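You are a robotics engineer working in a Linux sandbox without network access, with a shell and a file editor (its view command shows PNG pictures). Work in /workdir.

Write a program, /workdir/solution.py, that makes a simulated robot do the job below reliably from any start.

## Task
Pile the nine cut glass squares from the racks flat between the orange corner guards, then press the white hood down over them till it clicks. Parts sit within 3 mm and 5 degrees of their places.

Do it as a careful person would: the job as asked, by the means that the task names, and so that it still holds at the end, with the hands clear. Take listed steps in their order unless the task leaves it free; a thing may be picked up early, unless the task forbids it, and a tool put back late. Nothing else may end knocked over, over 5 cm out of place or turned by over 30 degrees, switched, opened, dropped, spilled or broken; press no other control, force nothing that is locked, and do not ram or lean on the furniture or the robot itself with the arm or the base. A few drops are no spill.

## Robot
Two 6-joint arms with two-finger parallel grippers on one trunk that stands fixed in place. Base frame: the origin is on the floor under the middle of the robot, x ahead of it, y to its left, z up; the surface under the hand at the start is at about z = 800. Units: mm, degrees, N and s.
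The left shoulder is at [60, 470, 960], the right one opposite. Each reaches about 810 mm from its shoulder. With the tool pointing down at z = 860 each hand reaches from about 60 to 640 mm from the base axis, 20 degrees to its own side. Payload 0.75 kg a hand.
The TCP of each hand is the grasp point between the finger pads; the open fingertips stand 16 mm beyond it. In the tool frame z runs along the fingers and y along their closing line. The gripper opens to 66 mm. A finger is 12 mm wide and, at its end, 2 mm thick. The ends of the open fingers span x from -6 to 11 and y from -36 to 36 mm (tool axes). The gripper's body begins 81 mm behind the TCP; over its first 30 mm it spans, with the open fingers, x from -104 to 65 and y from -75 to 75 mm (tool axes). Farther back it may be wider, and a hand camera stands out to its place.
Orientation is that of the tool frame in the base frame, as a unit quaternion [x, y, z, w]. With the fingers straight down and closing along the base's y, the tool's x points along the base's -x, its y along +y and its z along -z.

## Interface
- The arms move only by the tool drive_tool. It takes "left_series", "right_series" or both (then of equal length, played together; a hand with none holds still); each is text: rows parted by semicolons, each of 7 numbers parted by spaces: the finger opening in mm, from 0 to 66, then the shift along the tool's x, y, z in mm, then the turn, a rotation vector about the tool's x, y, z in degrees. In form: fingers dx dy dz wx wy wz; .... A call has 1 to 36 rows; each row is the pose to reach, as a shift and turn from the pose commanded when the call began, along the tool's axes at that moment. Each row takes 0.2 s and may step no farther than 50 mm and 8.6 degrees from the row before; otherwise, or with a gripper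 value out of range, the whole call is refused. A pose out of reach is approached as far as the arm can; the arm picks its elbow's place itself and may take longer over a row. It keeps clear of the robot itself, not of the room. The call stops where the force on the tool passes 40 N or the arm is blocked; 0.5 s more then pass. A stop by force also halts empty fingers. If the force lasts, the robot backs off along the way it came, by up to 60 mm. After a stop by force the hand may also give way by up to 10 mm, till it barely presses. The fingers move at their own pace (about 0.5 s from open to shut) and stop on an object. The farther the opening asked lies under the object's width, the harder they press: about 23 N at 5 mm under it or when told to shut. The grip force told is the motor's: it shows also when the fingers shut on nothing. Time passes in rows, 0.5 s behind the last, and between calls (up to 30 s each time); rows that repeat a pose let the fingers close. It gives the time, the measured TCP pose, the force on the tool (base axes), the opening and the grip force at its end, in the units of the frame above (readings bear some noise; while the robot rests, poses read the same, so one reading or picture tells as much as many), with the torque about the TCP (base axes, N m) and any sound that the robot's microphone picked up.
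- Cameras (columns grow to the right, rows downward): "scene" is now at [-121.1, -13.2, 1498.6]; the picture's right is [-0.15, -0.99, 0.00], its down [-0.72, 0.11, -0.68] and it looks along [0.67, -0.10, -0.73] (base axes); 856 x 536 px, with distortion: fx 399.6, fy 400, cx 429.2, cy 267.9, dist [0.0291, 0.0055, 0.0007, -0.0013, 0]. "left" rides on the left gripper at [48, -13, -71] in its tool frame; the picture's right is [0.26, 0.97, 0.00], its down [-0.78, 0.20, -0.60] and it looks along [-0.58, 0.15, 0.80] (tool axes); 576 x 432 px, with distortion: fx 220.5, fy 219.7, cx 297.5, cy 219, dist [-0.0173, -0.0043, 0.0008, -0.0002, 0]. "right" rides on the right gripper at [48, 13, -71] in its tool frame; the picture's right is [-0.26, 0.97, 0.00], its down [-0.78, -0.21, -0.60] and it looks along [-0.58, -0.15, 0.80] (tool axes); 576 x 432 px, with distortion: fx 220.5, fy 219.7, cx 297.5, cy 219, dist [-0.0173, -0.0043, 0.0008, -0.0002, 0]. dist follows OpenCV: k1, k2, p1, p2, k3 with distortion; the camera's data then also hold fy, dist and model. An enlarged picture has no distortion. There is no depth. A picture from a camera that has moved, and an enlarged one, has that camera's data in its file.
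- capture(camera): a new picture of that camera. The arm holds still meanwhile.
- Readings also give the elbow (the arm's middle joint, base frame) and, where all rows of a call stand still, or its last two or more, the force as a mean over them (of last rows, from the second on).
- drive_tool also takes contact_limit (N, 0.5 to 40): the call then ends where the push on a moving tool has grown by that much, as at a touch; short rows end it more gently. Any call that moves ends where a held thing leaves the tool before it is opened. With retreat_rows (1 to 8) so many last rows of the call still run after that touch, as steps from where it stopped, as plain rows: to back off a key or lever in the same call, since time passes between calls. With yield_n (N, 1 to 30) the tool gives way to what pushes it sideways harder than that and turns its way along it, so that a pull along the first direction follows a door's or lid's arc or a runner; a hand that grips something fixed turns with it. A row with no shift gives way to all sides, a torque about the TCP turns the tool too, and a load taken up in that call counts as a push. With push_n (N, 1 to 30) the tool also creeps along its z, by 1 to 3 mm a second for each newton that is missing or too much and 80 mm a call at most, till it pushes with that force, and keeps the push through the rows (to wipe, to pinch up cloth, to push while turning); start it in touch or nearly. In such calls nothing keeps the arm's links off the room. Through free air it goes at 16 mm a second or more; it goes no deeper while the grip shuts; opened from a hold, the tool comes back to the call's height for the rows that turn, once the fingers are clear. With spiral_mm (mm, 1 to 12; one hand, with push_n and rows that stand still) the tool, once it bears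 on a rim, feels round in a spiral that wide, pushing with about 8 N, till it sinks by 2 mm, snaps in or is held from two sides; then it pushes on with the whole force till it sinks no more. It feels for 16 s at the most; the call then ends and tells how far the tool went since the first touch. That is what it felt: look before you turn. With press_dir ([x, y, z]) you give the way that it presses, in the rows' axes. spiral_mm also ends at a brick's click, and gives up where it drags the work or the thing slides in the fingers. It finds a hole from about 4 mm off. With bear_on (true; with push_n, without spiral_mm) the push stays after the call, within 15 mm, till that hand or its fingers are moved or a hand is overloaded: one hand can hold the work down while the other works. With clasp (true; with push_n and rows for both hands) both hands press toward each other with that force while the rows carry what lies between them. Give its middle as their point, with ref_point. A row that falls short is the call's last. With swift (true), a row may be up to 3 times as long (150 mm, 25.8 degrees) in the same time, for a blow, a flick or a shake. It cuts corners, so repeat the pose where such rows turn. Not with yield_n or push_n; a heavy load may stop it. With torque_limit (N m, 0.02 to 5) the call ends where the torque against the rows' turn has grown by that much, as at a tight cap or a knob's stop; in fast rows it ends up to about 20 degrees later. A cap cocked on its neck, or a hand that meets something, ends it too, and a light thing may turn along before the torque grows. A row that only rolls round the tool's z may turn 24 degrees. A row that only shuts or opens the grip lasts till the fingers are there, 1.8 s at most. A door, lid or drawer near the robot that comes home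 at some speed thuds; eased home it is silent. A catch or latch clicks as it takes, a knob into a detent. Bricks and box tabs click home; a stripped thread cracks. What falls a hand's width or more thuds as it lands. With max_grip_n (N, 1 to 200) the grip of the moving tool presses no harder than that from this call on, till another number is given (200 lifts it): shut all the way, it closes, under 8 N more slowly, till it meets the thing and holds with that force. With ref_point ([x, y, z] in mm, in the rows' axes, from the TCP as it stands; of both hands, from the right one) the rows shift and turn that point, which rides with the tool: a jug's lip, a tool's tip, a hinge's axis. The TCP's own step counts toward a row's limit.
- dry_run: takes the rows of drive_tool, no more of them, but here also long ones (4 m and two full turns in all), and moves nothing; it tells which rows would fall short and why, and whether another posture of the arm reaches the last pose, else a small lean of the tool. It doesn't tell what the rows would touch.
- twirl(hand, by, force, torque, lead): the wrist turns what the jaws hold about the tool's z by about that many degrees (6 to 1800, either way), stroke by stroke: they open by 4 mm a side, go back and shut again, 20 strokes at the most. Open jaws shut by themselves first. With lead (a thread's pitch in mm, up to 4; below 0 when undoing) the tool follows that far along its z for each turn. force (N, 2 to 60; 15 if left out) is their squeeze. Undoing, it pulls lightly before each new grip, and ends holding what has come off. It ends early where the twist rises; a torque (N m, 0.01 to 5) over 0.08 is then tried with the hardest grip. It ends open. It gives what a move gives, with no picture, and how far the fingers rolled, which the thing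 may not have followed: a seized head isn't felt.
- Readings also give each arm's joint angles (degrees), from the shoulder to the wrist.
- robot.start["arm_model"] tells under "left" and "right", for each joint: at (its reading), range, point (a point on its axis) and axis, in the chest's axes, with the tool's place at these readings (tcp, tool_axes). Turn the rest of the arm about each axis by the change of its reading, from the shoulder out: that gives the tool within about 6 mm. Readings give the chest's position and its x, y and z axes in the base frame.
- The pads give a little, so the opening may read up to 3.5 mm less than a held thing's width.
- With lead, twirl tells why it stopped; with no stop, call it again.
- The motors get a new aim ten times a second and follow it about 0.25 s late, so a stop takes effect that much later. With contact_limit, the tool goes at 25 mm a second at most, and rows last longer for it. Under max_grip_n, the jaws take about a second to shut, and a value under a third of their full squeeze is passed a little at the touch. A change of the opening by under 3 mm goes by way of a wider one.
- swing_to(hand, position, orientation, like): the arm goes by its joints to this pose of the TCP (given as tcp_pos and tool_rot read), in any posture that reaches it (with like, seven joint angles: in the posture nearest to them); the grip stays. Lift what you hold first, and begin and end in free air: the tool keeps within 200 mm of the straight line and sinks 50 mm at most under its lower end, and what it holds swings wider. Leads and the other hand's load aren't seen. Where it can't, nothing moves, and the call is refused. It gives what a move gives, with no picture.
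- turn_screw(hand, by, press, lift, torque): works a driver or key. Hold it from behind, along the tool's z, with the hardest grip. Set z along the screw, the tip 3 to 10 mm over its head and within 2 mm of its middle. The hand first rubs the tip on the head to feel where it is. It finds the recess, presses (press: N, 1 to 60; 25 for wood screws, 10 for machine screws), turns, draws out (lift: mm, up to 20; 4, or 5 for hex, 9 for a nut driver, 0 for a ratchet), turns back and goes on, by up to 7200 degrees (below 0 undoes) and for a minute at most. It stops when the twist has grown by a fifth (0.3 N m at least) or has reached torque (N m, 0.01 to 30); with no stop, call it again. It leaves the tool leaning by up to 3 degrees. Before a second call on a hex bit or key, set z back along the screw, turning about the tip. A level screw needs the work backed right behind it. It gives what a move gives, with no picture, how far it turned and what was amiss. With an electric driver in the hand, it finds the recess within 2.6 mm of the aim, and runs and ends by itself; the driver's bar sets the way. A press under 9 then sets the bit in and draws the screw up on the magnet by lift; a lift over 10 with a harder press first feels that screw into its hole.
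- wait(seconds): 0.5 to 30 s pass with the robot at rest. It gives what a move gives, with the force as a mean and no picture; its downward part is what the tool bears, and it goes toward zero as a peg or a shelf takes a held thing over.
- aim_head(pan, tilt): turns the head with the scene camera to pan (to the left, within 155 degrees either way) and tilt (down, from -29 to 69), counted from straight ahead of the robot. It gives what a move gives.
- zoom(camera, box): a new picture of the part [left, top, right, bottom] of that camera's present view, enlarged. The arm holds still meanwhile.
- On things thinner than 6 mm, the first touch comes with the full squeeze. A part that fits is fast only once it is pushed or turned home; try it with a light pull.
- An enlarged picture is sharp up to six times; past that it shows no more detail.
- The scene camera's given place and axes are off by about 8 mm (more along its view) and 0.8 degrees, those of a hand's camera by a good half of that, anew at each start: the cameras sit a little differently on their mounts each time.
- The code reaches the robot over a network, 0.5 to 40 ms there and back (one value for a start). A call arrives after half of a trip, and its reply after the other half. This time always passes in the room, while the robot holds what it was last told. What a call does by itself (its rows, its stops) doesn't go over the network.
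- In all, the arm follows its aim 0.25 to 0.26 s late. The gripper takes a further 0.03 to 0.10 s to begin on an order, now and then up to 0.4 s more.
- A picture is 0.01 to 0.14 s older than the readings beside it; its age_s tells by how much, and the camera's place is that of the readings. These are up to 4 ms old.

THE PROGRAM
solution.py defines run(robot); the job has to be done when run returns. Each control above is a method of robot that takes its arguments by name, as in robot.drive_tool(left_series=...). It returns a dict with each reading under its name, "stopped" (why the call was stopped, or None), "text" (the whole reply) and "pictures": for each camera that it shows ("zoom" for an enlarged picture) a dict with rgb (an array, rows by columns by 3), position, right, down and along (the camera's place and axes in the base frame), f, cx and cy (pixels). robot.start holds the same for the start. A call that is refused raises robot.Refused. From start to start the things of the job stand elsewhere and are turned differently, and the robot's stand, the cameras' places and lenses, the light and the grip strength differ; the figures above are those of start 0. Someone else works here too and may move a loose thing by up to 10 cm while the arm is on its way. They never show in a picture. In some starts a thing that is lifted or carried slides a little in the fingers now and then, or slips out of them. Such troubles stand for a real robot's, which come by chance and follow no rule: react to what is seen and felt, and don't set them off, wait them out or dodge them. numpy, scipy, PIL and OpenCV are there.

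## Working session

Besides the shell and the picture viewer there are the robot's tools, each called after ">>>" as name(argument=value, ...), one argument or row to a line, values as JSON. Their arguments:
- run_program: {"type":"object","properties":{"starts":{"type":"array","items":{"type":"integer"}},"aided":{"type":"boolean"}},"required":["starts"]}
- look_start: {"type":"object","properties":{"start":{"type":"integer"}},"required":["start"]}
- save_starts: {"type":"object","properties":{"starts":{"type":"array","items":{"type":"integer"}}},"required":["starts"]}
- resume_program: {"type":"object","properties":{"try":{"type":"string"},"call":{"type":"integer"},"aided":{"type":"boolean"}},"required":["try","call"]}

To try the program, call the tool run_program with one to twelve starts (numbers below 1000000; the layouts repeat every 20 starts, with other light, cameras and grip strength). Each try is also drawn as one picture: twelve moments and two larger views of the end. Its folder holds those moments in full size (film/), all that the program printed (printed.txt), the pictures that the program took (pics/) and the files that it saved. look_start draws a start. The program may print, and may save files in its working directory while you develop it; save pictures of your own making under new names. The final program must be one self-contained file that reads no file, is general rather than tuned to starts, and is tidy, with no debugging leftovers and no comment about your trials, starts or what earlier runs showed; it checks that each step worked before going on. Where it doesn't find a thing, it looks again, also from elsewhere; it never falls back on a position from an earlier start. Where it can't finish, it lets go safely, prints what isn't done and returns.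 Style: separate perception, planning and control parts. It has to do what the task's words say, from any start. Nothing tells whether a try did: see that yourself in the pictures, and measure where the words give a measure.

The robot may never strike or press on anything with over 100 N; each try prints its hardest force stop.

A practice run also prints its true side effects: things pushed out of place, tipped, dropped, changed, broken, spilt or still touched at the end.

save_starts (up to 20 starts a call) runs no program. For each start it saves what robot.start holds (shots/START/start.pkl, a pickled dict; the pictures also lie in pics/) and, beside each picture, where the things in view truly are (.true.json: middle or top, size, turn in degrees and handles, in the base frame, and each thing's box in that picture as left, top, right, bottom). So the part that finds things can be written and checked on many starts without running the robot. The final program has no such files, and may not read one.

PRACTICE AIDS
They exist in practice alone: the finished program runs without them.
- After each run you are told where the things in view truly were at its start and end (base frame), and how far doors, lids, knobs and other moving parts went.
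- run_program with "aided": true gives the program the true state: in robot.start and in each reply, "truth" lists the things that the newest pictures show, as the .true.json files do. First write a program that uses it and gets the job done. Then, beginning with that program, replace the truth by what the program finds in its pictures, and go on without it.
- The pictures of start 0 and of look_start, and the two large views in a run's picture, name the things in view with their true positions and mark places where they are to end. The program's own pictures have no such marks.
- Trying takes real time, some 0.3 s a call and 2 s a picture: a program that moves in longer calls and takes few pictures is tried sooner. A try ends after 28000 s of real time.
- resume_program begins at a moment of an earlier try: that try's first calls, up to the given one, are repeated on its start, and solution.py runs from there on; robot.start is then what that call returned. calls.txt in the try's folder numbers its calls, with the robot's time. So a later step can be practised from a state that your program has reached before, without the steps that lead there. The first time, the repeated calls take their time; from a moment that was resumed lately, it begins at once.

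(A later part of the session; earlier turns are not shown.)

```bash
cd /workdir; d=$(ls -d runs/* | tail -1); echo $d; head -42 $d/log.txt; echo ...; tail -12 $d/log.txt
```

```text
runs/016_start11
0 finger [3.9 4.8 -8.6 -0.2 0.1 0.2] sup 0.99/178 z2 6 prior [4.4 4.1 4.7 0.5 0.5 0.5] 0.4s
1 finger [1.5 0.4 6.4 0.0 0.1 -0.0] sup 0.96/135 z2 2 prior [4.4 4.1 4.7 0.5 0.5 0.5] 0.2s
5 rack [5.7 0.5 -7.1 0.1 0.4 -0.2] sup 0.94/460 z2 0 prior [23.9 23.6 12.2 0.8 0.8 3.1] 1.8s
6 base [3.8 1.9 -4.9 0.1 -0.2 -0.0] sup 0.86/200 z2 2 prior [23.0 22.8 4.2 0.6 0.6 3.1] 1.6s
7 hood [0.7 -0.4 -1.0 0.1 -0.2 -0.0] sup 0.78/531 z2 0 prior [21.9 22.2 2.0 0.5 0.4 3.1] 2.3s
PLAN (0.5, Pick(slot=(-90.0, 200.0), flip=0, lean=0, drift=0), Lay(side=0, flip=0, tilt=60)) 2.3s
9 rack [3.4 9.5 2.9 0.7 -1.9 -0.1] sup 0.97/450 z2 3 prior [12.8 23.1 12.3 1.9 1.9 2.0] 2.7s
11 rack [0.1 -0.1 -0.5 0.1 -0.3 -0.1] sup 0.99/424 z2 1 prior [0.9 1.2 1.2 0.6 0.4 0.4] 0.2s
12 grip 24.0 24.2
13 settle 1 moves, miss 0.6
14 settle 1 moves, miss 1.0
15 grip 0 4.2
18 pane [0.5 0.0 0.2 0.6 0.8 0.2] sup 0.97/148 z2 1 prior [4.0 0.5 4.0 0.7 3.0 0.7] 0.5s
19 base [-3.7 -0.6 -0.2 -0.4 0.0 -0.2] sup 0.67/221 z2 2 prior [3.0 10.7 1.6 0.6 0.3 0.5] 0.9s
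23 settle 2 moves, miss 0.8
24 pane [0.1 -0.1 0.3 0.5 -0.1 0.1] sup 0.97/150 z2 0 prior [4.0 0.5 4.0 0.7 3.0 0.7] 0.7s
24 base [-0.4 -0.1 0.1 0.0 -0.0 0.0] sup 0.62/78 z2 0 prior [1.0 0.9 1.2 0.4 0.3 0.3] 0.2s
25 contact move, off [0.0 1.5 -0.1] 0.7 deg
27 grip 66.0 65.7
29 contact move, off [-0.4 -0.0 0.3] 0.2 deg
31 contact move, off [1.4 -1.1 -0.5] 0.3 deg
36 base [0.2 -0.8 -0.6 0.2 0.1 0.0] sup 0.66/221 z2 1 prior [2.2 2.2 1.1 0.3 0.3 1.0] 0.3s
PLAN (0.6, Pick(slot=(-54.0, 200.0), flip=0, lean=0, drift=0), Lay(side=0, flip=0, tilt=60)) 2.5s
38 rack [0.4 0.2 0.3 0.0 -0.2 -0.0] sup 0.97/393 z2 0 prior [0.9 1.0 1.0 0.4 0.3 0.3] 0.3s
39 grip 24.0 23.7
40 settle 1 moves, miss 1.6
41 settle 1 moves, miss 0.6
42 grip 0 4.1
46 pane [0.3 0.0 0.3 0.7 0.9 0.1] sup 0.96/148 z2 1 prior [4.0 0.5 4.0 0.7 3.0 0.7] 0.9s
47 base [0.1 -0.1 -0.4 0.2 0.1 -0.0] sup 0.61/220 z2 1 prior [0.9 0.9 1.0 0.3 0.3 0.3] 0.3s
49 settle 1 moves, miss 0.9
50 pane [-0.1 -0.1 0.3 0.4 -0.4 0.2] sup 0.97/148 z2 0 prior [4.0 0.5 4.0 0.7 3.0 0.7] 0.7s
50 base [-0.2 0.6 0.1 -0.0 0.0 0.1] sup 0.63/78 z2 1 prior [0.8 0.8 1.1 0.3 0.3 0.3] 0.2s
51 contact move, off [-0.2 0.9 0.3] 0.2 deg
52 grip 66.0 65.8
53 contact move, off [-0.2 -0.4 1.2] 0.2 deg
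54 contact move, off [-0.9 0.0 -2.7] 0.3 deg
57 base [0.1 -0.7 -0.3 0.2 0.1 0.0] sup 0.66/212 z2 1 prior [2.1 2.2 1.1 0.3 0.3 1.0] 0.2s
PLAN (0.7, Pick(slot=(-18.0, 200.0), flip=0, lean=0, drift=0), Lay(side=0, flip=0, tilt=60)) 2.1s
59 rack [0.4 0.1 0.6 0.0 -0.1 0.0] sup 0.95/339 z2 1 prior [0.8 1.0 1.0 0.3 0.3 0.3] 0.2s
60 grip 24.0 23.7
61 settle 1 moves, miss 1.4
...
233 contact move, off [-0.9 -0.1 0.2] 0.2 deg
234 contact move, off [1.2 -0.2 5.3] 0.5 deg
237 base [-0.1 -0.1 -0.1 -0.0 -0.1 0.0] sup 0.58/139 z2 0 prior [2.3 2.2 1.5 0.4 0.4 1.0] 0.2s
level [809.6]
('scene', 'mount') [-2.8 -2.5 -17.9 -0.1 -0.3 -0.5]
('left', 'mount') [-5.7 -3.3 8.7 0.1 0.4 0.0]
('left', 'joints') [-0.7 -0.6 0.2 2.1 1.3 -0.4]
('right', 'mount') [0.2 5.1 -4.4 0.0 -0.2 -0.0]
('right', 'joints') [-0.2 -0.1 -0.0 0.8 1.0 1.2]
board [374.5 60.1 0.4]
base [353.4 75.0 -17.6]
hood [451.4 -120.9 14.4]
```

```bash
cd /workdir && ls && cat build.sh && cat src/a_geometry.py
```

```text
__pycache__
build.sh
crop.py
dev
fit0.py
mont.py
pics
runs
shots
sol.py
solution.py
src
start0
tab.py
#!/bin/bash
cd /workdir/src
python3 - <<'P'
import glob
open('/workdir/sol.py','w').write('\n\n\n'.join(open(f).read().strip('\n') for f in sorted(glob.glob('[a-z]_*.py')))+'\n')
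P
"""Pile nine glass squares between the corner guards and press the hood over them.

The file has four parts: shapes and dimensions, perception, planning, control.
Lengths are in mm and angles in degrees; a pose is a 4 x 4 matrix.
"""
import itertools
from collections import namedtuple

import cv2
import numpy as np
from scipy.spatial import ConvexHull
from scipy.spatial.transform import Rotation

# =============================================================================
# Shapes and dimensions
# =============================================================================

UP = np.array([0.0, 0.0, 1.0])


def pose(rotation=None, position=(0, 0, 0)):
    matrix = np.eye(4)
    if rotation is not None:
        matrix[:3, :3] = rotation
    matrix[:3, 3] = position
    return matrix


def shift(x=0.0, y=0.0, z=0.0):
    return pose(position=(x, y, z))


def turn(axis, angle):
    """The pose (or poses) that turn by an angle about the axis 'x', 'y' or 'z'."""
    i, j = {"x": (1, 2), "y": (2, 0), "z": (0, 1)}[axis]
    c, s = np.cos(np.radians(angle)), np.sin(np.radians(angle))
    matrix = np.tile(np.eye(4), (*np.shape(angle), 1, 1))
    matrix[..., i, i], matrix[..., i, j], matrix[..., j, i], matrix[..., j, j] = c, -s, s, c
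    return matrix


def inverse(matrix):
    rotation = matrix[:3, :3].T
    return pose(rotation, -rotation @ matrix[:3, 3])


def apply(matrix, points):
    return np.asarray(points, float) @ matrix[:3, :3].T + matrix[:3, 3]


def to_step(matrix):
    """A pose as six numbers: the shift and the rotation vector."""
    return np.r_[matrix[:3, 3], Rotation.from_matrix(matrix[:3, :3]).as_rotvec(degrees=True)]


def from_step(step):
    step = np.asarray(step, float)
    return pose(Rotation.from_rotvec(step[3:], degrees=True).as_matrix(), step[:3])


def gap(a, b):
    """Distance and angle between two poses."""
    step = to_step(inverse(a) @ b)
    return np.linalg.norm(step[:3]), np.linalg.norm(step[3:])


def tool_reading(reply, hand):
    return pose(Rotation.from_quat(reply[hand + "_tool_rot"]).as_matrix(), reply[hand + "_tcp_pos"])


def heading(matrix):
    return np.degrees(np.arctan2(matrix[1, 0], matrix[0, 0]))


def unit(vectors):
    return vectors / (np.linalg.norm(vectors, axis=-1, keepdims=True) + 1e-12)


def line(start, end, count=12):
    """Poses on the straight way from one pose to another, without the first."""
    spin = Rotation.from_matrix(start[:3, :3].T @ end[:3, :3]).as_rotvec()
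    return np.array([pose(start[:3, :3] @ Rotation.from_rotvec(share * spin).as_matrix(),
                          start[:3, 3] + share * (end[:3, 3] - start[:3, 3]))
                     for share in np.arange(1, count + 1) / count])


class Solid:
    """A convex body, given by its corners."""

    def __init__(self, corners):
        self.corners = np.asarray(corners, float)
        hull = ConvexHull(self.corners)
        self.planes = hull.equations
        edges = [(*np.delete(hull.simplices[face], k), face, other)
                 for face, others in enumerate(hull.neighbors) for k, other in enumerate(others)
                 if face < other and self.planes[face, :3] @ self.planes[other, :3] < 0.999]
        self.edges = np.array(edges)

    def moved(self, placed):
        return Solid(apply(placed, self.corners))

    def seen_edges(self, eye, creases):
        """The end points of the outline as seen from the eye, with the creases within it if asked."""
        front = self.planes[:, :3] @ eye + self.planes[:, 3] > 0
        a, b = front[self.edges[:, 2]], front[self.edges[:, 3]]
        return self.corners[self.edges[(a | b) if creases else (a != b), :2]]

    def along_edges(self, spacing):
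        """The corners, and points between them on every edge."""
        ends = self.corners[self.edges[:, :2]]
        return np.vstack([self.corners] + [np.linspace(a, b, int(np.linalg.norm(b - a) / spacing) + 2)[1:-1]
                                           for a, b in ends])

    def meets(self, eye, points, reach):
        """Whether the rays from the eye meet the body within reach times their way to the points."""
        rate = (points - eye) @ self.planes[:, :3].T
        cross = -(self.planes[:, :3] @ eye + self.planes[:, 3]) / np.where(rate == 0, 1e-9, rate)
        enter = np.where(rate < 0, cross, 0).max(axis=1)
        leave = np.where(rate >= 0, cross, reach).min(axis=1)
        return enter < np.minimum(leave, reach)


def box(x, y, z):
    return Solid(list(itertools.product(x, y, z)))


def both(half):
    return -half, half


BOARD_Z = 809.0

# A pane's frame: origin in the middle of its upper edge face, x along that edge, z down the pane.
PANE_SIDE, PANE_THICK, PANE_COUNT = 109.0, 5.0, 9
ARRIS = 0.75                                        # the bevel round its green edge faces
FLAT = pose([[0, 0, 1], [1, 0, 0], [0, 1, 0]])      # a pane on its back, its upper edge toward -x

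# The board's frame: origin in the middle of its top, x away from the robot, z up.
PANE_TOP, RACK_TOP = 117.0, 28.0
RACKS = {"left": [(x, 200.0) for x in (-90.0, -54.0, -18.0, 18.0, 54.0, 90.0)],
         "right": [(x, -200.0) for x in (-116.0, -80.0, -44.0)]}

# The base's frame: origin in the middle of its underside, z up.
PLINTH_HALF, PLINTH_TOP = 71.0, 32.0
GUARD_FOOT, GUARD_TOP = 42.5, 98.0
GUARD_INNER, GUARD_OUTER, GUARD_END = 56.0, 60.0, 41.3
PAD_TOP = 45.0

# The hood's frame: origin in the middle of its rim, z up.
HOOD_HALF, HOOD_TOP, KNOB_TOP, KNOB_RADIUS = 63.5, 69.5, 91.5, 15.0
STRIPE = (22.0, 34.0)

# The tool's frame: origin at the TCP, z along the fingers, y along their closing line.
FINGER_TIP, WIDE_OPEN = 16.0, 66.0
# Sections through a finger: z, the span in x, and the span outward from half the opening.
FINGER_WEDGE = ((FINGER_TIP, (-2.0, 7.9), (0.0, 1.4)), (-30.0, (-17.3, 17.3), (3.9, 20.6)))
FINGER_ROOT = ((-30.0, (-17.3, 19.0), (3.9, 21.0)), (-42.0, (-21.0, 27.0), (5.0, 25.0)),
               (-55.0, (-24.0, 29.0), (6.0, 27.0)), (-81.0, (-20.0, 22.0), (6.0, 28.0)))

GRIPPER_BODY = (((-22, 36), both(75), (-111, -81)), ((-104, -22), both(25), (-125, -81)),
                ((32, 65), both(30), (-100, -71)))


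class Kinematics:
    """One arm's six joints: waist, shoulder, elbow, forearm roll, wrist pitch and wrist roll."""

    MOVING = [0, 1, 3, 4, 5, 6]

    def __init__(self, start, hand):
        model = start["arm_model"][hand]
        shoulder, elbow, wrist = np.array(model["point"], float)[[1, 3, 5]]
        self.root = pose(np.transpose(start["chest axes"]), start["chest position"]) @ shift(*shoulder)
        self.sense = model["axis"][0][2]
        self.upper, self.fore = np.linalg.norm(elbow - shoulder), np.linalg.norm(wrist - elbow)
        self.hand = np.linalg.norm(model["tcp"] - wrist)
        self.crook = np.degrees(np.arccos((elbow - shoulder)[2] / self.upper)) - model["at"][1]
        self.limits = np.array(model["range"], float)[self.MOVING]

    def links(self, joints):
        """The poses of the forearm (at the wrist) and of the tool."""
        q = np.moveaxis(np.asarray(joints, float), -1, 0)
        forearm = (self.root @ turn("z", self.sense * q[0]) @ turn("y", q[1] + self.crook) @ shift(z=self.upper)
                   @ turn("y", q[2] - self.crook) @ shift(z=self.fore) @ turn("z", self.sense * q[3]))
        return forearm, forearm @ turn("y", q[4]) @ turn("z", self.sense * q[5]) @ shift(z=self.hand)

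    def tool(self, joints):
        return self.links(joints)[1]

    def solve(self, tools):
        """The joints for these poses, with the elbow up and the wrist unflipped; NaN beyond reach."""
        local = inverse(self.root) @ np.asarray(tools) @ shift(z=-self.hand)
        x, y, z = np.moveaxis(local[..., :3, 3], -1, 0)
        far = np.sqrt(x * x + y * y + z * z)
        with np.errstate(invalid="ignore"):
            lift = np.degrees(np.arccos((self.upper ** 2 + far ** 2 - self.fore ** 2) / (2 * self.upper * far)))
            bend = np.degrees(np.arccos((far ** 2 - self.upper ** 2 - self.fore ** 2) / (2 * self.upper * self.fore)))
        waist, lean = np.degrees(np.arctan2(y, x)), np.degrees(np.arctan2(np.hypot(x, y), z)) - lift
        wrist = turn("y", -lean - bend) @ turn("z", -waist) @ local
        roll, pitch, spin = np.degrees([np.arctan2(wrist[..., 1, 2], wrist[..., 0, 2]),
                                        np.arccos(np.clip(wrist[..., 2, 2], -1, 1)),
                                        np.arctan2(wrist[..., 2, 1], -wrist[..., 2, 0])])
        return np.stack([self.sense * waist, lean - self.crook, bend + self.crook,
                         self.sense * roll, pitch, self.sense * spin], axis=-1)

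    def slack(self, joints):
        """How far these postures keep from the joints' limits, full stretch and a straight wrist."""
        joints = np.asarray(joints)
        to_limits = np.minimum(joints - self.limits[:, 0], self.limits[:, 1] - joints).min(axis=-1)
        slack = np.minimum(to_limits, np.minimum(0.5 * (joints[..., 2] - self.crook - 10), joints[..., 4] - 12))
        return np.nan_to_num(slack, nan=-99.0)
```

```bash
cd /workdir && cat src/b_perception.py
```

```text
# =============================================================================
# Perception
# =============================================================================

# How the inside of an edge differs from its outside.
RED, GREEN, LIGHT, ANY = range(4)

Part = namedtuple("Part", "solid cue creases keep", defaults=(False, None))
Model = namedtuple("Model", "parts opaque", defaults=((),))
Edges = namedtuple("Edges", "point along outward cue part")


class Fit(namedtuple("Fit", "pose step doubt found sought")):
    """A model's pose in the camera's frame; found and sought count the edge points of each part."""

    @property
    def support(self):
        return self.found.sum() / max(self.sought.sum(), 1)


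class Picture:
    """A camera's picture with its lens, and a mask of what is in the way."""

    def __init__(self, shot):
        self.rgb = np.asarray(shot["rgb"], np.float32)
        self.size = np.array(self.rgb.shape[1::-1])
        self.focal = np.array([shot["f"], shot.get("fy", shot["f"])], float)
        self.centre = np.array([shot["cx"], shot["cy"]], float)
        self.dist = np.array(shot.get("dist", np.zeros(5)), float)
        axes = np.column_stack([shot["right"], shot["down"], shot["along"]])
        self.pose = pose(Rotation.from_matrix(axes).as_matrix(), shot["position"])
        self.clear = np.ones(self.rgb.shape[:2], np.uint8)
        red, green, _ = cv2.split(cv2.GaussianBlur(self.rgb, (0, 0), 0.6))
        redness = (red - green) / (red + green + 16)
        lightness = 0.4 * np.log(cv2.GaussianBlur(self.rgb.min(axis=2), (0, 0), 0.6) + 25)
        self.tone = np.dstack([redness, lightness])
        self._slopes = {}

    def project(self, points):
        """Pixels of points given in the camera's frame."""
        depth = np.maximum(points[..., 2], 5.0)
        x, y = points[..., 0] / depth, points[..., 1] / depth
        if self.dist.any():
            k1, k2, p1, p2, k3 = self.dist
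            r2 = np.minimum(x * x + y * y, 4.0)
            radial = 1 + r2 * (k1 + r2 * (k2 + r2 * k3))
            x, y = (x * radial + 2 * p1 * x * y + p2 * (r2 + 2 * x * x),
                    y * radial + p1 * (r2 + 2 * y * y) + 2 * p2 * x * y)
        return np.stack([x, y], axis=-1) * self.focal + self.centre

    def cover(self, solids, placed, margin=3):
        """Mask out these bodies; placed is their pose in the camera's frame."""
        for solid in solids:
            ends = apply(placed, solid.corners[solid.edges[:, :2]])
            points = np.linspace(ends[:, 0], ends[:, 1], 8).reshape(-1, 3)
            points = points[points[:, 2] > 6]
            if len(points) > 2:
                outline = cv2.convexHull(np.clip(self.project(points), -2e4, 2e4).astype(np.int32))
                cv2.fillConvexPoly(self.clear, outline, 0)
                cv2.polylines(self.clear, [outline], True, 0, 2 * margin)
        self._slopes.clear()

    def lookup(self, layer, pixels):
        """A layer's values at these pixels, and zero outside the picture."""
        x, y = np.rint(pixels[..., 0]).astype(int), np.rint(pixels[..., 1]).astype(int)
        inside = (x > 1) & (x < self.size[0] - 2) & (y > 1) & (y < self.size[1] - 2)
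        values = layer[np.where(inside, y, 0), np.where(inside, x, 0)]
        return values * (inside if values.ndim == inside.ndim else inside[..., None])

    def slopes(self, blur):
        """The steps in redness and lightness along x and y, at this blur."""
        if blur not in self._slopes:
            tone = cv2.GaussianBlur(self.tone, (0, 0), blur)
            steps = np.dstack([np.gradient(tone, axis=1), np.gradient(tone, axis=0)])
            self._slopes[blur] = steps * (2.5 * blur * self.clear[..., None]).astype(np.float32)
        return self._slopes[blur]


def edge_strength(steps, cue):
    """How well outward steps in redness and lightness agree with each edge's cue."""
    red, light = steps[..., 0], steps[..., 1]
    return np.select([cue == RED, cue == GREEN, cue == LIGHT], [-red, red, -light], np.hypot(red, light))


def model_edges(model, picture, placed, spacing):
    """Points on the model's edges that show when it has this pose in the camera's frame."""
    eye = inverse(placed)[:3, 3]
    pixel = lambda points: np.linalg.norm(points - eye, axis=-1) / picture.focal[0]
    found = []
    for index, part in enumerate(model.parts):
        ends = part.solid.seen_edges(eye, part.creases)
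        seen = picture.project(apply(placed, ends))
        length = np.minimum(np.linalg.norm(seen[:, 1] - seen[:, 0], axis=1), 900)
        count = np.where(length > 3.5, np.maximum((length - 3) // spacing, 1), 0).astype(int)
        which = np.repeat(np.arange(len(ends)), count)
        share = (np.arange(count.sum()) - np.repeat(np.cumsum(count) - count, count) + 1) / (count[which] + 1)
        a, b = ends[which, 0], ends[which, 1]
        weight = share * pixel(a) / (share * pixel(a) + (1 - share) * pixel(b))
        point = a + (b - a) * weight[:, None]
        outward = unit(np.cross(b - a, point - eye))
        outward *= np.sign(np.sum(outward * (point - part.solid.corners.mean(axis=0)), axis=1))[:, None]
        keep = np.ones(len(point), bool) if part.keep is None else part.keep(point)
        found.append([v[keep] for v in (point, unit(b - a), outward, np.full(len(point), part.cue),
                                        np.full(len(point), index))])
    edges = Edges(*map(np.concatenate, zip(*found)))
    beside = edges.point + edges.outward * (2.0 * pixel(edges.point))[:, None]
    keep = np.ones(len(beside), bool)
    for part in model.parts:
        if part.cue in (RED, GREEN):
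            keep &= ~((edges.cue == part.cue) & part.solid.meets(eye, beside, 9.0))
    for solid in model.opaque:
        keep &= ~solid.meets(eye, edges.point, 0.999)
    return Edges(*(values[keep] for values in edges))


def edge_pixels(edges, picture, placed):
    """Where the edges lie in the picture, and their outward normals there."""
    at, ahead, out = (picture.project(apply(placed, edges.point + 0.1 * way))
                      for way in (0, edges.along, edges.outward))
    normal = unit(ahead - at)[:, ::-1] * (1, -1)
    return at, normal * np.sign(np.sum(normal * (out - at), axis=1))[:, None]


def measure_edges(picture, at, normal, cue, reach):
    """For each edge point, the way along its normal to the likeliest edge, and that edge's strength."""
    way = np.arange(-reach - 1.5, reach + 1.6, 0.5)
    profile = 0
    for aside in (-1, 0, 1):
        grid = (at + aside * normal[:, ::-1] * (1, -1))[:, None] + normal[:, None] * way[:, None]
        profile = profile + cv2.remap(picture.tone, grid.astype(np.float32), None, cv2.INTER_LINEAR,
                                      borderMode=cv2.BORDER_REPLICATE) / 3
    strength = edge_strength(profile[:, 4:] - profile[:, :-4], cue[:, None])
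    before, middle, after, way = strength[:, :-2], strength[:, 1:-1], strength[:, 2:], way[3:-3]
    peaks = np.where((middle >= before) & (middle > after), np.maximum(middle, 0), 0)
    best = np.argmax(np.sqrt(peaks) / (1 + (way / reach) ** 2), axis=1)
    before, middle, after, peak = (v[np.arange(len(at)), best] for v in (before, middle, after, peaks))
    nudge = np.clip(0.5 * (before - after) / np.minimum(before - 2 * middle + after, -1e-6), -0.5, 0.5)
    return way[best] + 0.5 * nudge, peak


class Search:
    """Finds a model in a picture, near the pose in the camera's frame at which it is expected.

    The model is moved by a step of six numbers about its middle; doubt is the covariance of that step.
    """

    FAINT, PIXEL_NOISE = 0.025, 2.0

    def __init__(self, picture, model, expected, doubt):
        self.picture, self.model = picture, model
        self.outer, self.inner = expected @ middle_of(model), inverse(middle_of(model))
        self.doubt, self.prior = doubt, np.linalg.inv(doubt)

    def placed(self, step):
        return self.outer @ from_step(step) @ self.inner

    def surprise(self, steps):
        return np.sum(steps @ self.prior * steps, axis=-1)

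    def sample(self):
        """A few of the model's edge points, and their normals in the picture."""
        edges = model_edges(self.model, self.picture, self.placed(np.zeros(6)), 4)
        at, normal = edge_pixels(edges, self.picture, self.placed(np.zeros(6)))
        near = np.flatnonzero(np.all((at > -60) & (at < self.picture.size + 60), axis=1))
        chosen = near[np.linspace(0, len(near) - 1, min(len(near), 140)).astype(int)]
        return Edges(*(values[chosen] for values in edges)), normal[chosen]

    def rate(self, steps, edges, normal, blur):
        """The mean edge strength under the model for many steps at once."""
        turns = Rotation.from_rotvec(steps[:, 3:], degrees=True).as_matrix()
        points = apply(self.inner, edges.point) @ turns.transpose(0, 2, 1) + steps[:, None, :3]
        slopes = self.picture.lookup(self.picture.slopes(blur), self.picture.project(apply(self.outer, points)))
        outward = slopes[..., :2] * normal[:, :1] + slopes[..., 2:] * normal[:, 1:]
        strength = np.maximum(edge_strength(outward, edges.cue), 0)
        return np.mean(strength / (strength + 0.12), axis=1) * (1 - 0.003 * self.surprise(steps))

    def candidates(self, count):
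        """Likely steps, by a random search from coarse to fine."""
        edges, normal = self.sample()
        if len(normal) < 8:
            return []
        random = np.random.default_rng(0)
        draw = lambda *shape: random.normal(size=(*shape, 6)) @ np.linalg.cholesky(self.doubt).T
        steps = 1.3 * draw(1500 * count)
        steps = steps[np.argsort(-self.rate(steps, edges, normal, 4.0))[:4 * count]]
        for blur, scale in ((4.0, 0.4), (2.5, 0.25), (2.5, 0.15), (1.5, 0.08)):
            trials = steps[:, None] + scale * draw(len(steps), 80)
            trials[:, 0] = steps
            rating = self.rate(trials.reshape(-1, 6), edges, normal, blur).reshape(len(steps), -1)
            steps = trials[np.arange(len(steps)), rating.argmax(axis=1)]
        return steps[np.argsort(-rating.max(axis=1))[:count]]

    def refine(self, step, reaches=(8, 6, 4, 3, 2.5)):
        """Robust least squares on the edges near the model's."""
        picture, parts = self.picture, len(self.model.parts)
        for reach in reaches:
            edges = model_edges(self.model, picture, self.placed(step), 4)
            at, normal = edge_pixels(edges, picture, self.placed(step))
            shown = picture.lookup(picture.clear, at) > 0
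            if shown.sum() < 8:
                return Fit(self.placed(step), step, self.doubt, np.zeros(parts, int), np.zeros(parts, int))
            edges, at, normal = Edges(*(values[shown] for values in edges)), at[shown], normal[shown]
            offset, strength = measure_edges(picture, at, normal, edges.cue, reach)
            moves = np.column_stack([
                np.sum((picture.project(apply(self.placed(step + 0.01 * axis), edges.point)) - at) * normal, axis=1)
                for axis in np.eye(6)]) / 0.01
            trust = np.where(strength > self.FAINT, strength / (strength + 0.06), 0) / self.PIXEL_NOISE ** 2
            change = np.zeros(6)
            for scale in np.linspace(reach, max(reach / 4, 1.0), 6):
                weight = trust / (1 + ((offset - moves @ change) / scale) ** 2) ** 2
                normal_matrix = moves.T @ (moves * weight[:, None]) + self.prior
                change = np.linalg.solve(normal_matrix, moves.T @ (weight * offset) - self.prior @ step)
            step = step + change
        agree = (trust > 0) & (np.abs(offset - moves @ change) < 1.2)
        self.last = edges, at, normal, offset, agree, weight
        return Fit(self.placed(step), step, np.linalg.inv(normal_matrix),
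                   np.bincount(edges.part[agree], minlength=parts), np.bincount(edges.part, minlength=parts))

    def best(self, tries):
        fits = [self.refine(step) for step in [np.zeros(6), *(self.candidates(tries) if tries else [])]]
        return max(fits, key=lambda fit: fit.found.sum() * fit.support - self.surprise(fit.step))


def middle_of(model):
    return shift(*np.mean([part.solid.corners.mean(axis=0) for part in model.parts], axis=0))


def spread(*deviations):
    """The covariance of independent errors."""
    return np.diag(np.square(np.hstack(deviations), dtype=float))


# ---- Models of the things ----------------------------------------------------

def guard_legs():
    section = [(GUARD_INNER, GUARD_FOOT), (GUARD_OUTER, GUARD_FOOT), (GUARD_OUTER, GUARD_TOP - 2),
               (GUARD_OUTER - 0.7, GUARD_TOP), (GUARD_OUTER - 1.5, GUARD_TOP), (GUARD_INNER, GUARD_TOP - 7)]
    return [Solid(apply(turn("z", angle), [(x, side * y, z) for x, z in section for y in (GUARD_END, x)]))
            for angle in (0, 90, 180, 270) for side in (1, -1)]


def pile_top(count):
    return PAD_TOP + PANE_THICK * count


def base_model(count):
    """The guards, with so many panes between them."""
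    pile = box(both(GUARD_INNER - 0.7), both(GUARD_INNER - 0.7), (0, pile_top(count)))
    return Model([Part(leg, RED) for leg in guard_legs()], [pile])


def finger_wedge(side, opening):
    return Solid([(x, side * (opening / 2 + y), z) for z, xs, ys in FINGER_WEDGE for x in xs for y in ys])


def finger_bodies(side, opening):
    """One whole finger with its slide, as convex pieces in the tool's frame."""
    return [Solid([(x, side * (opening / 2 + y), z) for z, xs, ys in sections for x in xs for y in ys])
            for sections in (FINGER_WEDGE, FINGER_ROOT)]


def finger_model(opening):
    return Model([Part(finger_wedge(side, opening), ANY, True, lambda p: p[:, 2] > -24) for side in (-1, 1)])


def pane_body():
    half = np.array([PANE_SIDE, PANE_THICK, PANE_SIDE]) / 2
    return Solid([sign * (half - ARRIS * (1 - face)) + (0, 0, PANE_SIDE / 2)
                  for sign in itertools.product((-1, 1), repeat=3) for face in np.eye(3)])


def pane_strip(placed):
    """A pane's green upper edge face."""
    return box(both(PANE_SIDE / 2 - ARRIS / 2), both(PANE_THICK / 2 - ARRIS), (-0.01, 0)).moved(placed)


def pane_in_slot(slot):
    return shift(*slot, PANE_TOP) @ turn("y", 90) @ FLAT


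def held_pane_model(held, opening):
    """A pane that lies at about this pose between the fingers."""
    fingers = [finger_wedge(side, opening).moved(inverse(held)) for side in (-1, 1)]
    at_ends = lambda p: np.abs(p[:, 0]) > PANE_SIDE / 2 - ARRIS - 0.01
    return Model([Part(pane_strip(np.eye(4)), GREEN, False, lambda p: ~at_ends(p)),
                  Part(pane_body(), ANY, False, lambda p: at_ends(p) | (p[:, 2] > 1))], fingers)


def rack_model(slots):
    """The upper edges of the panes in these slots, in the board's frame."""
    return Model([Part(pane_strip(pane_in_slot(slot)), GREEN) for slot in slots])


def hood_model():
    body = box(both(HOOD_HALF), both(HOOD_HALF), (0, HOOD_TOP))
    knob = Solid([(KNOB_RADIUS * np.cos(a), KNOB_RADIUS * np.sin(a), z)
                  for a in np.arange(8) * np.pi / 4 for z in (HOOD_TOP, KNOB_TOP)])
    face = [(HOOD_HALF + d, y, z) for d in (0.01, 0.02) for y in both(HOOD_HALF - 1) for z in STRIPE]
    along = lambda p: np.abs(p[:, 2] - np.mean(STRIPE)) > 0.49 * (STRIPE[1] - STRIPE[0])
    stripes = [Part(Solid(apply(turn("z", angle), face)), RED, False, along) for angle in (0, 90, 180, 270)]
    return Model([Part(body, ANY, True, lambda p: p[:, 2] > 1), *stripes], [body, knob])



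# ---- Keeping track -----------------------------------------------------------

class Belief:
    """A Kalman filter over named groups of numbers: the robot's errors and the places of the things."""

    def __init__(self):
        self.values, self.doubt, self.groups = np.zeros(0), np.zeros((0, 0)), {}

    def __getitem__(self, name):
        return self.values[self.groups[name]]

    def put(self, name, values, doubt):
        """Begin a group, or begin it anew."""
        if name not in self.groups:
            self.groups[name] = slice(len(self.values), len(self.values) + len(values))
            self.values, self.doubt = np.pad(self.values, (0, len(values))), np.pad(self.doubt, (0, len(values)))
        group = self.groups[name]
        self.doubt[group, :] = self.doubt[:, group] = 0
        self.values[group], self.doubt[group, group] = values, doubt

    def loosen(self, name, doubt):
        self.doubt[self.groups[name], self.groups[name]] += doubt

    def place(self, name):
        """The pose of a thing that stands on the board."""
        x, y, yaw = self[name]
        return shift(x, y, self["level"][0]) @ turn("z", yaw)

    def observe(self, picture, model, expect, slop, enough):
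        """Fit a model where expect() puts it in the camera's frame, and learn from the fit if it is good enough."""
        middle = middle_of(model)
        back, slopes = inverse(expect() @ middle), []
        for nudge in 0.01 * np.eye(len(self.values)):
            self.values += nudge
            slopes.append(to_step(back @ expect() @ middle) / 0.01)
            self.values -= nudge
        slopes = np.transpose(slopes)
        doubt = slopes @ self.doubt @ slopes.T + slop
        width = np.sqrt(np.trace(doubt[:3, :3]))
        fit = Search(picture, model, expect(), doubt).best(int(np.clip(width / 3, 1, 8)))
        if not enough(fit):
            return None
        gain = self.doubt @ slopes.T @ np.linalg.inv(doubt)
        self.values += gain @ fit.step
        self.doubt -= gain @ (doubt - fit.doubt) @ gain.T
        return fit


def clear_fit(fit):
    return fit.support > 0.55 and fit.found.sum() >= 40


class Camera:
    """Takes pictures, and finds things in them."""

    SLOP = spread(0.5, 0.5, 0.7, 0.25, 0.25, 0.2)

    def __init__(self, robot, belief, name, mount_doubt):
        self.robot, self.belief, self.name = robot, belief, name
        self.whole = Picture(robot.start["pictures"][name])
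        belief.put((name, "mount"), np.zeros(6), mount_doubt)

    def pose(self, picture):
        """Where the camera truly was."""
        return picture.pose @ from_step(self.belief[self.name, "mount"])

    def capture(self):
        self.whole = Picture(self.robot.capture(camera=self.name)["pictures"][self.name])
        return self.whole

    def zoom(self, points, pad=0.08):
        """An enlarged picture of these points; the camera must stand as for the last capture."""
        size = self.whole.size
        pixels = np.clip(self.whole.project(apply(inverse(self.pose(self.whole)), points)), 0, size)
        low, high = pixels.min(axis=0), pixels.max(axis=0)
        part = size * np.clip(np.max((high - low) / size) * (1 + 2 * pad), 1 / 6, 1)
        corner = np.clip((low + high - part) / 2, 0, size - part)
        window = [int(round(value)) for value in (*corner, *(corner + part))]
        return Picture(self.robot.zoom(camera=self.name, box=window)["pictures"]["zoom"])

    def sight(self, picture, name, model):
        """Find a thing near its believed place and update the belief; None if it does not show there."""
        return self.belief.observe(picture, model, lambda: inverse(self.pose(picture)) @ self.belief.place(name),
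                                   self.SLOP, clear_fit)

    def find(self, picture, model, expected, doubt, tries=3):
        """The fit of a model near a pose, with its pose in the robot's frame."""
        fit = Search(picture, model, inverse(self.pose(picture)) @ expected, doubt).best(tries)
        return fit._replace(pose=self.pose(picture) @ fit.pose)


class SceneCamera(Camera):
    def __init__(self, robot, belief):
        super().__init__(robot, belief, "scene", spread(7, 7, 12, 0.8, 0.8, 0.8))

    def aim(self, pan, tilt):
        self.robot.aim_head(pan=pan, tilt=tilt)
        self.capture()

    def scan(self, picture, name, model, centre, xs, ys, yaws):
        """Find a thing at any of these offsets and turns from a pose, and believe it there."""
        steps = np.array([(x, y, 0) for x in xs for y in ys], float)
        guesses = []
        for yaw in yaws:
            search = Search(picture, model, inverse(self.pose(picture)) @ centre @ turn("z", yaw), 1e12 * np.eye(6))
            rating = search.rate(np.pad(apply(turn("z", -yaw), steps), ((0, 0), (0, 3))), *search.sample(), 4.0)
            guesses += [(rating[k], *steps[k, :2], yaw) for k in np.argsort(-rating)[:20]]
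        places, fits = [], []
        for _, x, y, yaw in sorted(guesses, reverse=True):
            if len(places) < 4 and all(np.hypot(x - a, y - b) > 20 for a, b in places):
                places.append((x, y))
                fits.append(self.find(picture, model, centre @ shift(x, y) @ turn("z", yaw), spread(8, 8, 8, 1, 1, 2), 1))
        best = max(fits, key=lambda fit: fit.found.sum() * fit.support)
        if not clear_fit(best):
            return None
        return self.adopt(picture, name, model, best)

    def adopt(self, picture, name, model, fit):
        """Believe a thing on the board's level, in the line of sight of this fit."""
        middle = middle_of(model)[:3, 3]
        eye, seen = self.pose(picture)[:3, 3], apply(fit.pose, middle)
        seen = eye + (seen - eye) * (self.belief["level"][0] + middle[2] - eye[2]) / (seen[2] - eye[2])
        x, y, _ = seen - apply(turn("z", heading(fit.pose)), middle)
        self.belief.put(name, (x, y, heading(fit.pose)), spread(20, 20, 3))
        return self.sight(picture, name, model)


class HandCamera(Camera):
    """A gripper's camera. Its true place on the gripper is found from how the fingers show in it."""

    def __init__(self, robot, belief, hand):
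        super().__init__(robot, belief, hand, spread(4, 4, 5, 0.45, 0.45, 0.45))
        self.kinematics = Kinematics(robot.start, hand)
        self.given = inverse(tool_reading(robot.start, hand)) @ self.whole.pose
        belief.put((hand, "joints"), np.zeros(6), spread([1.3] * 6))

    @property
    def mount(self):
        return self.given @ from_step(self.belief[self.name, "mount"])

    def tool(self, picture):
        joints = self.kinematics.solve(picture.pose @ inverse(self.given))
        return self.kinematics.tool(joints + self.belief[self.name, "joints"])

    def pose(self, picture):
        return self.tool(picture) @ self.mount

    def calibrate(self, picture, opening):
        return self.belief.observe(picture, finger_model(opening), lambda: inverse(self.mount),
                                   spread(0.3, 0.3, 0.4, 0.2, 0.2, 0.2), clear_fit)

    def hide(self, picture, opening, solids=()):
        """Mask the fingers, and these bodies in the tool's frame."""
        fingers = [body for side in (-1, 1) for body in finger_bodies(side, opening)]
        picture.cover(fingers + list(solids), inverse(self.mount))
        return picture

    def sight(self, picture, name, model):
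        self.belief.loosen((self.name, "joints"), spread([0.04] * 6))
        return super().sight(picture, name, model)

    def find_held(self, picture, model, held, doubt):
        """The fit of something between the fingers, with its pose in the tool's frame."""
        fit = Search(picture, model, inverse(self.mount) @ held, doubt).best(3)
        return fit._replace(pose=self.mount @ fit.pose)


def outline(placed, half, top):
    """The corners of an upright square thing."""
    return apply(placed, box(both(half), both(half), (0, top)).corners)
```

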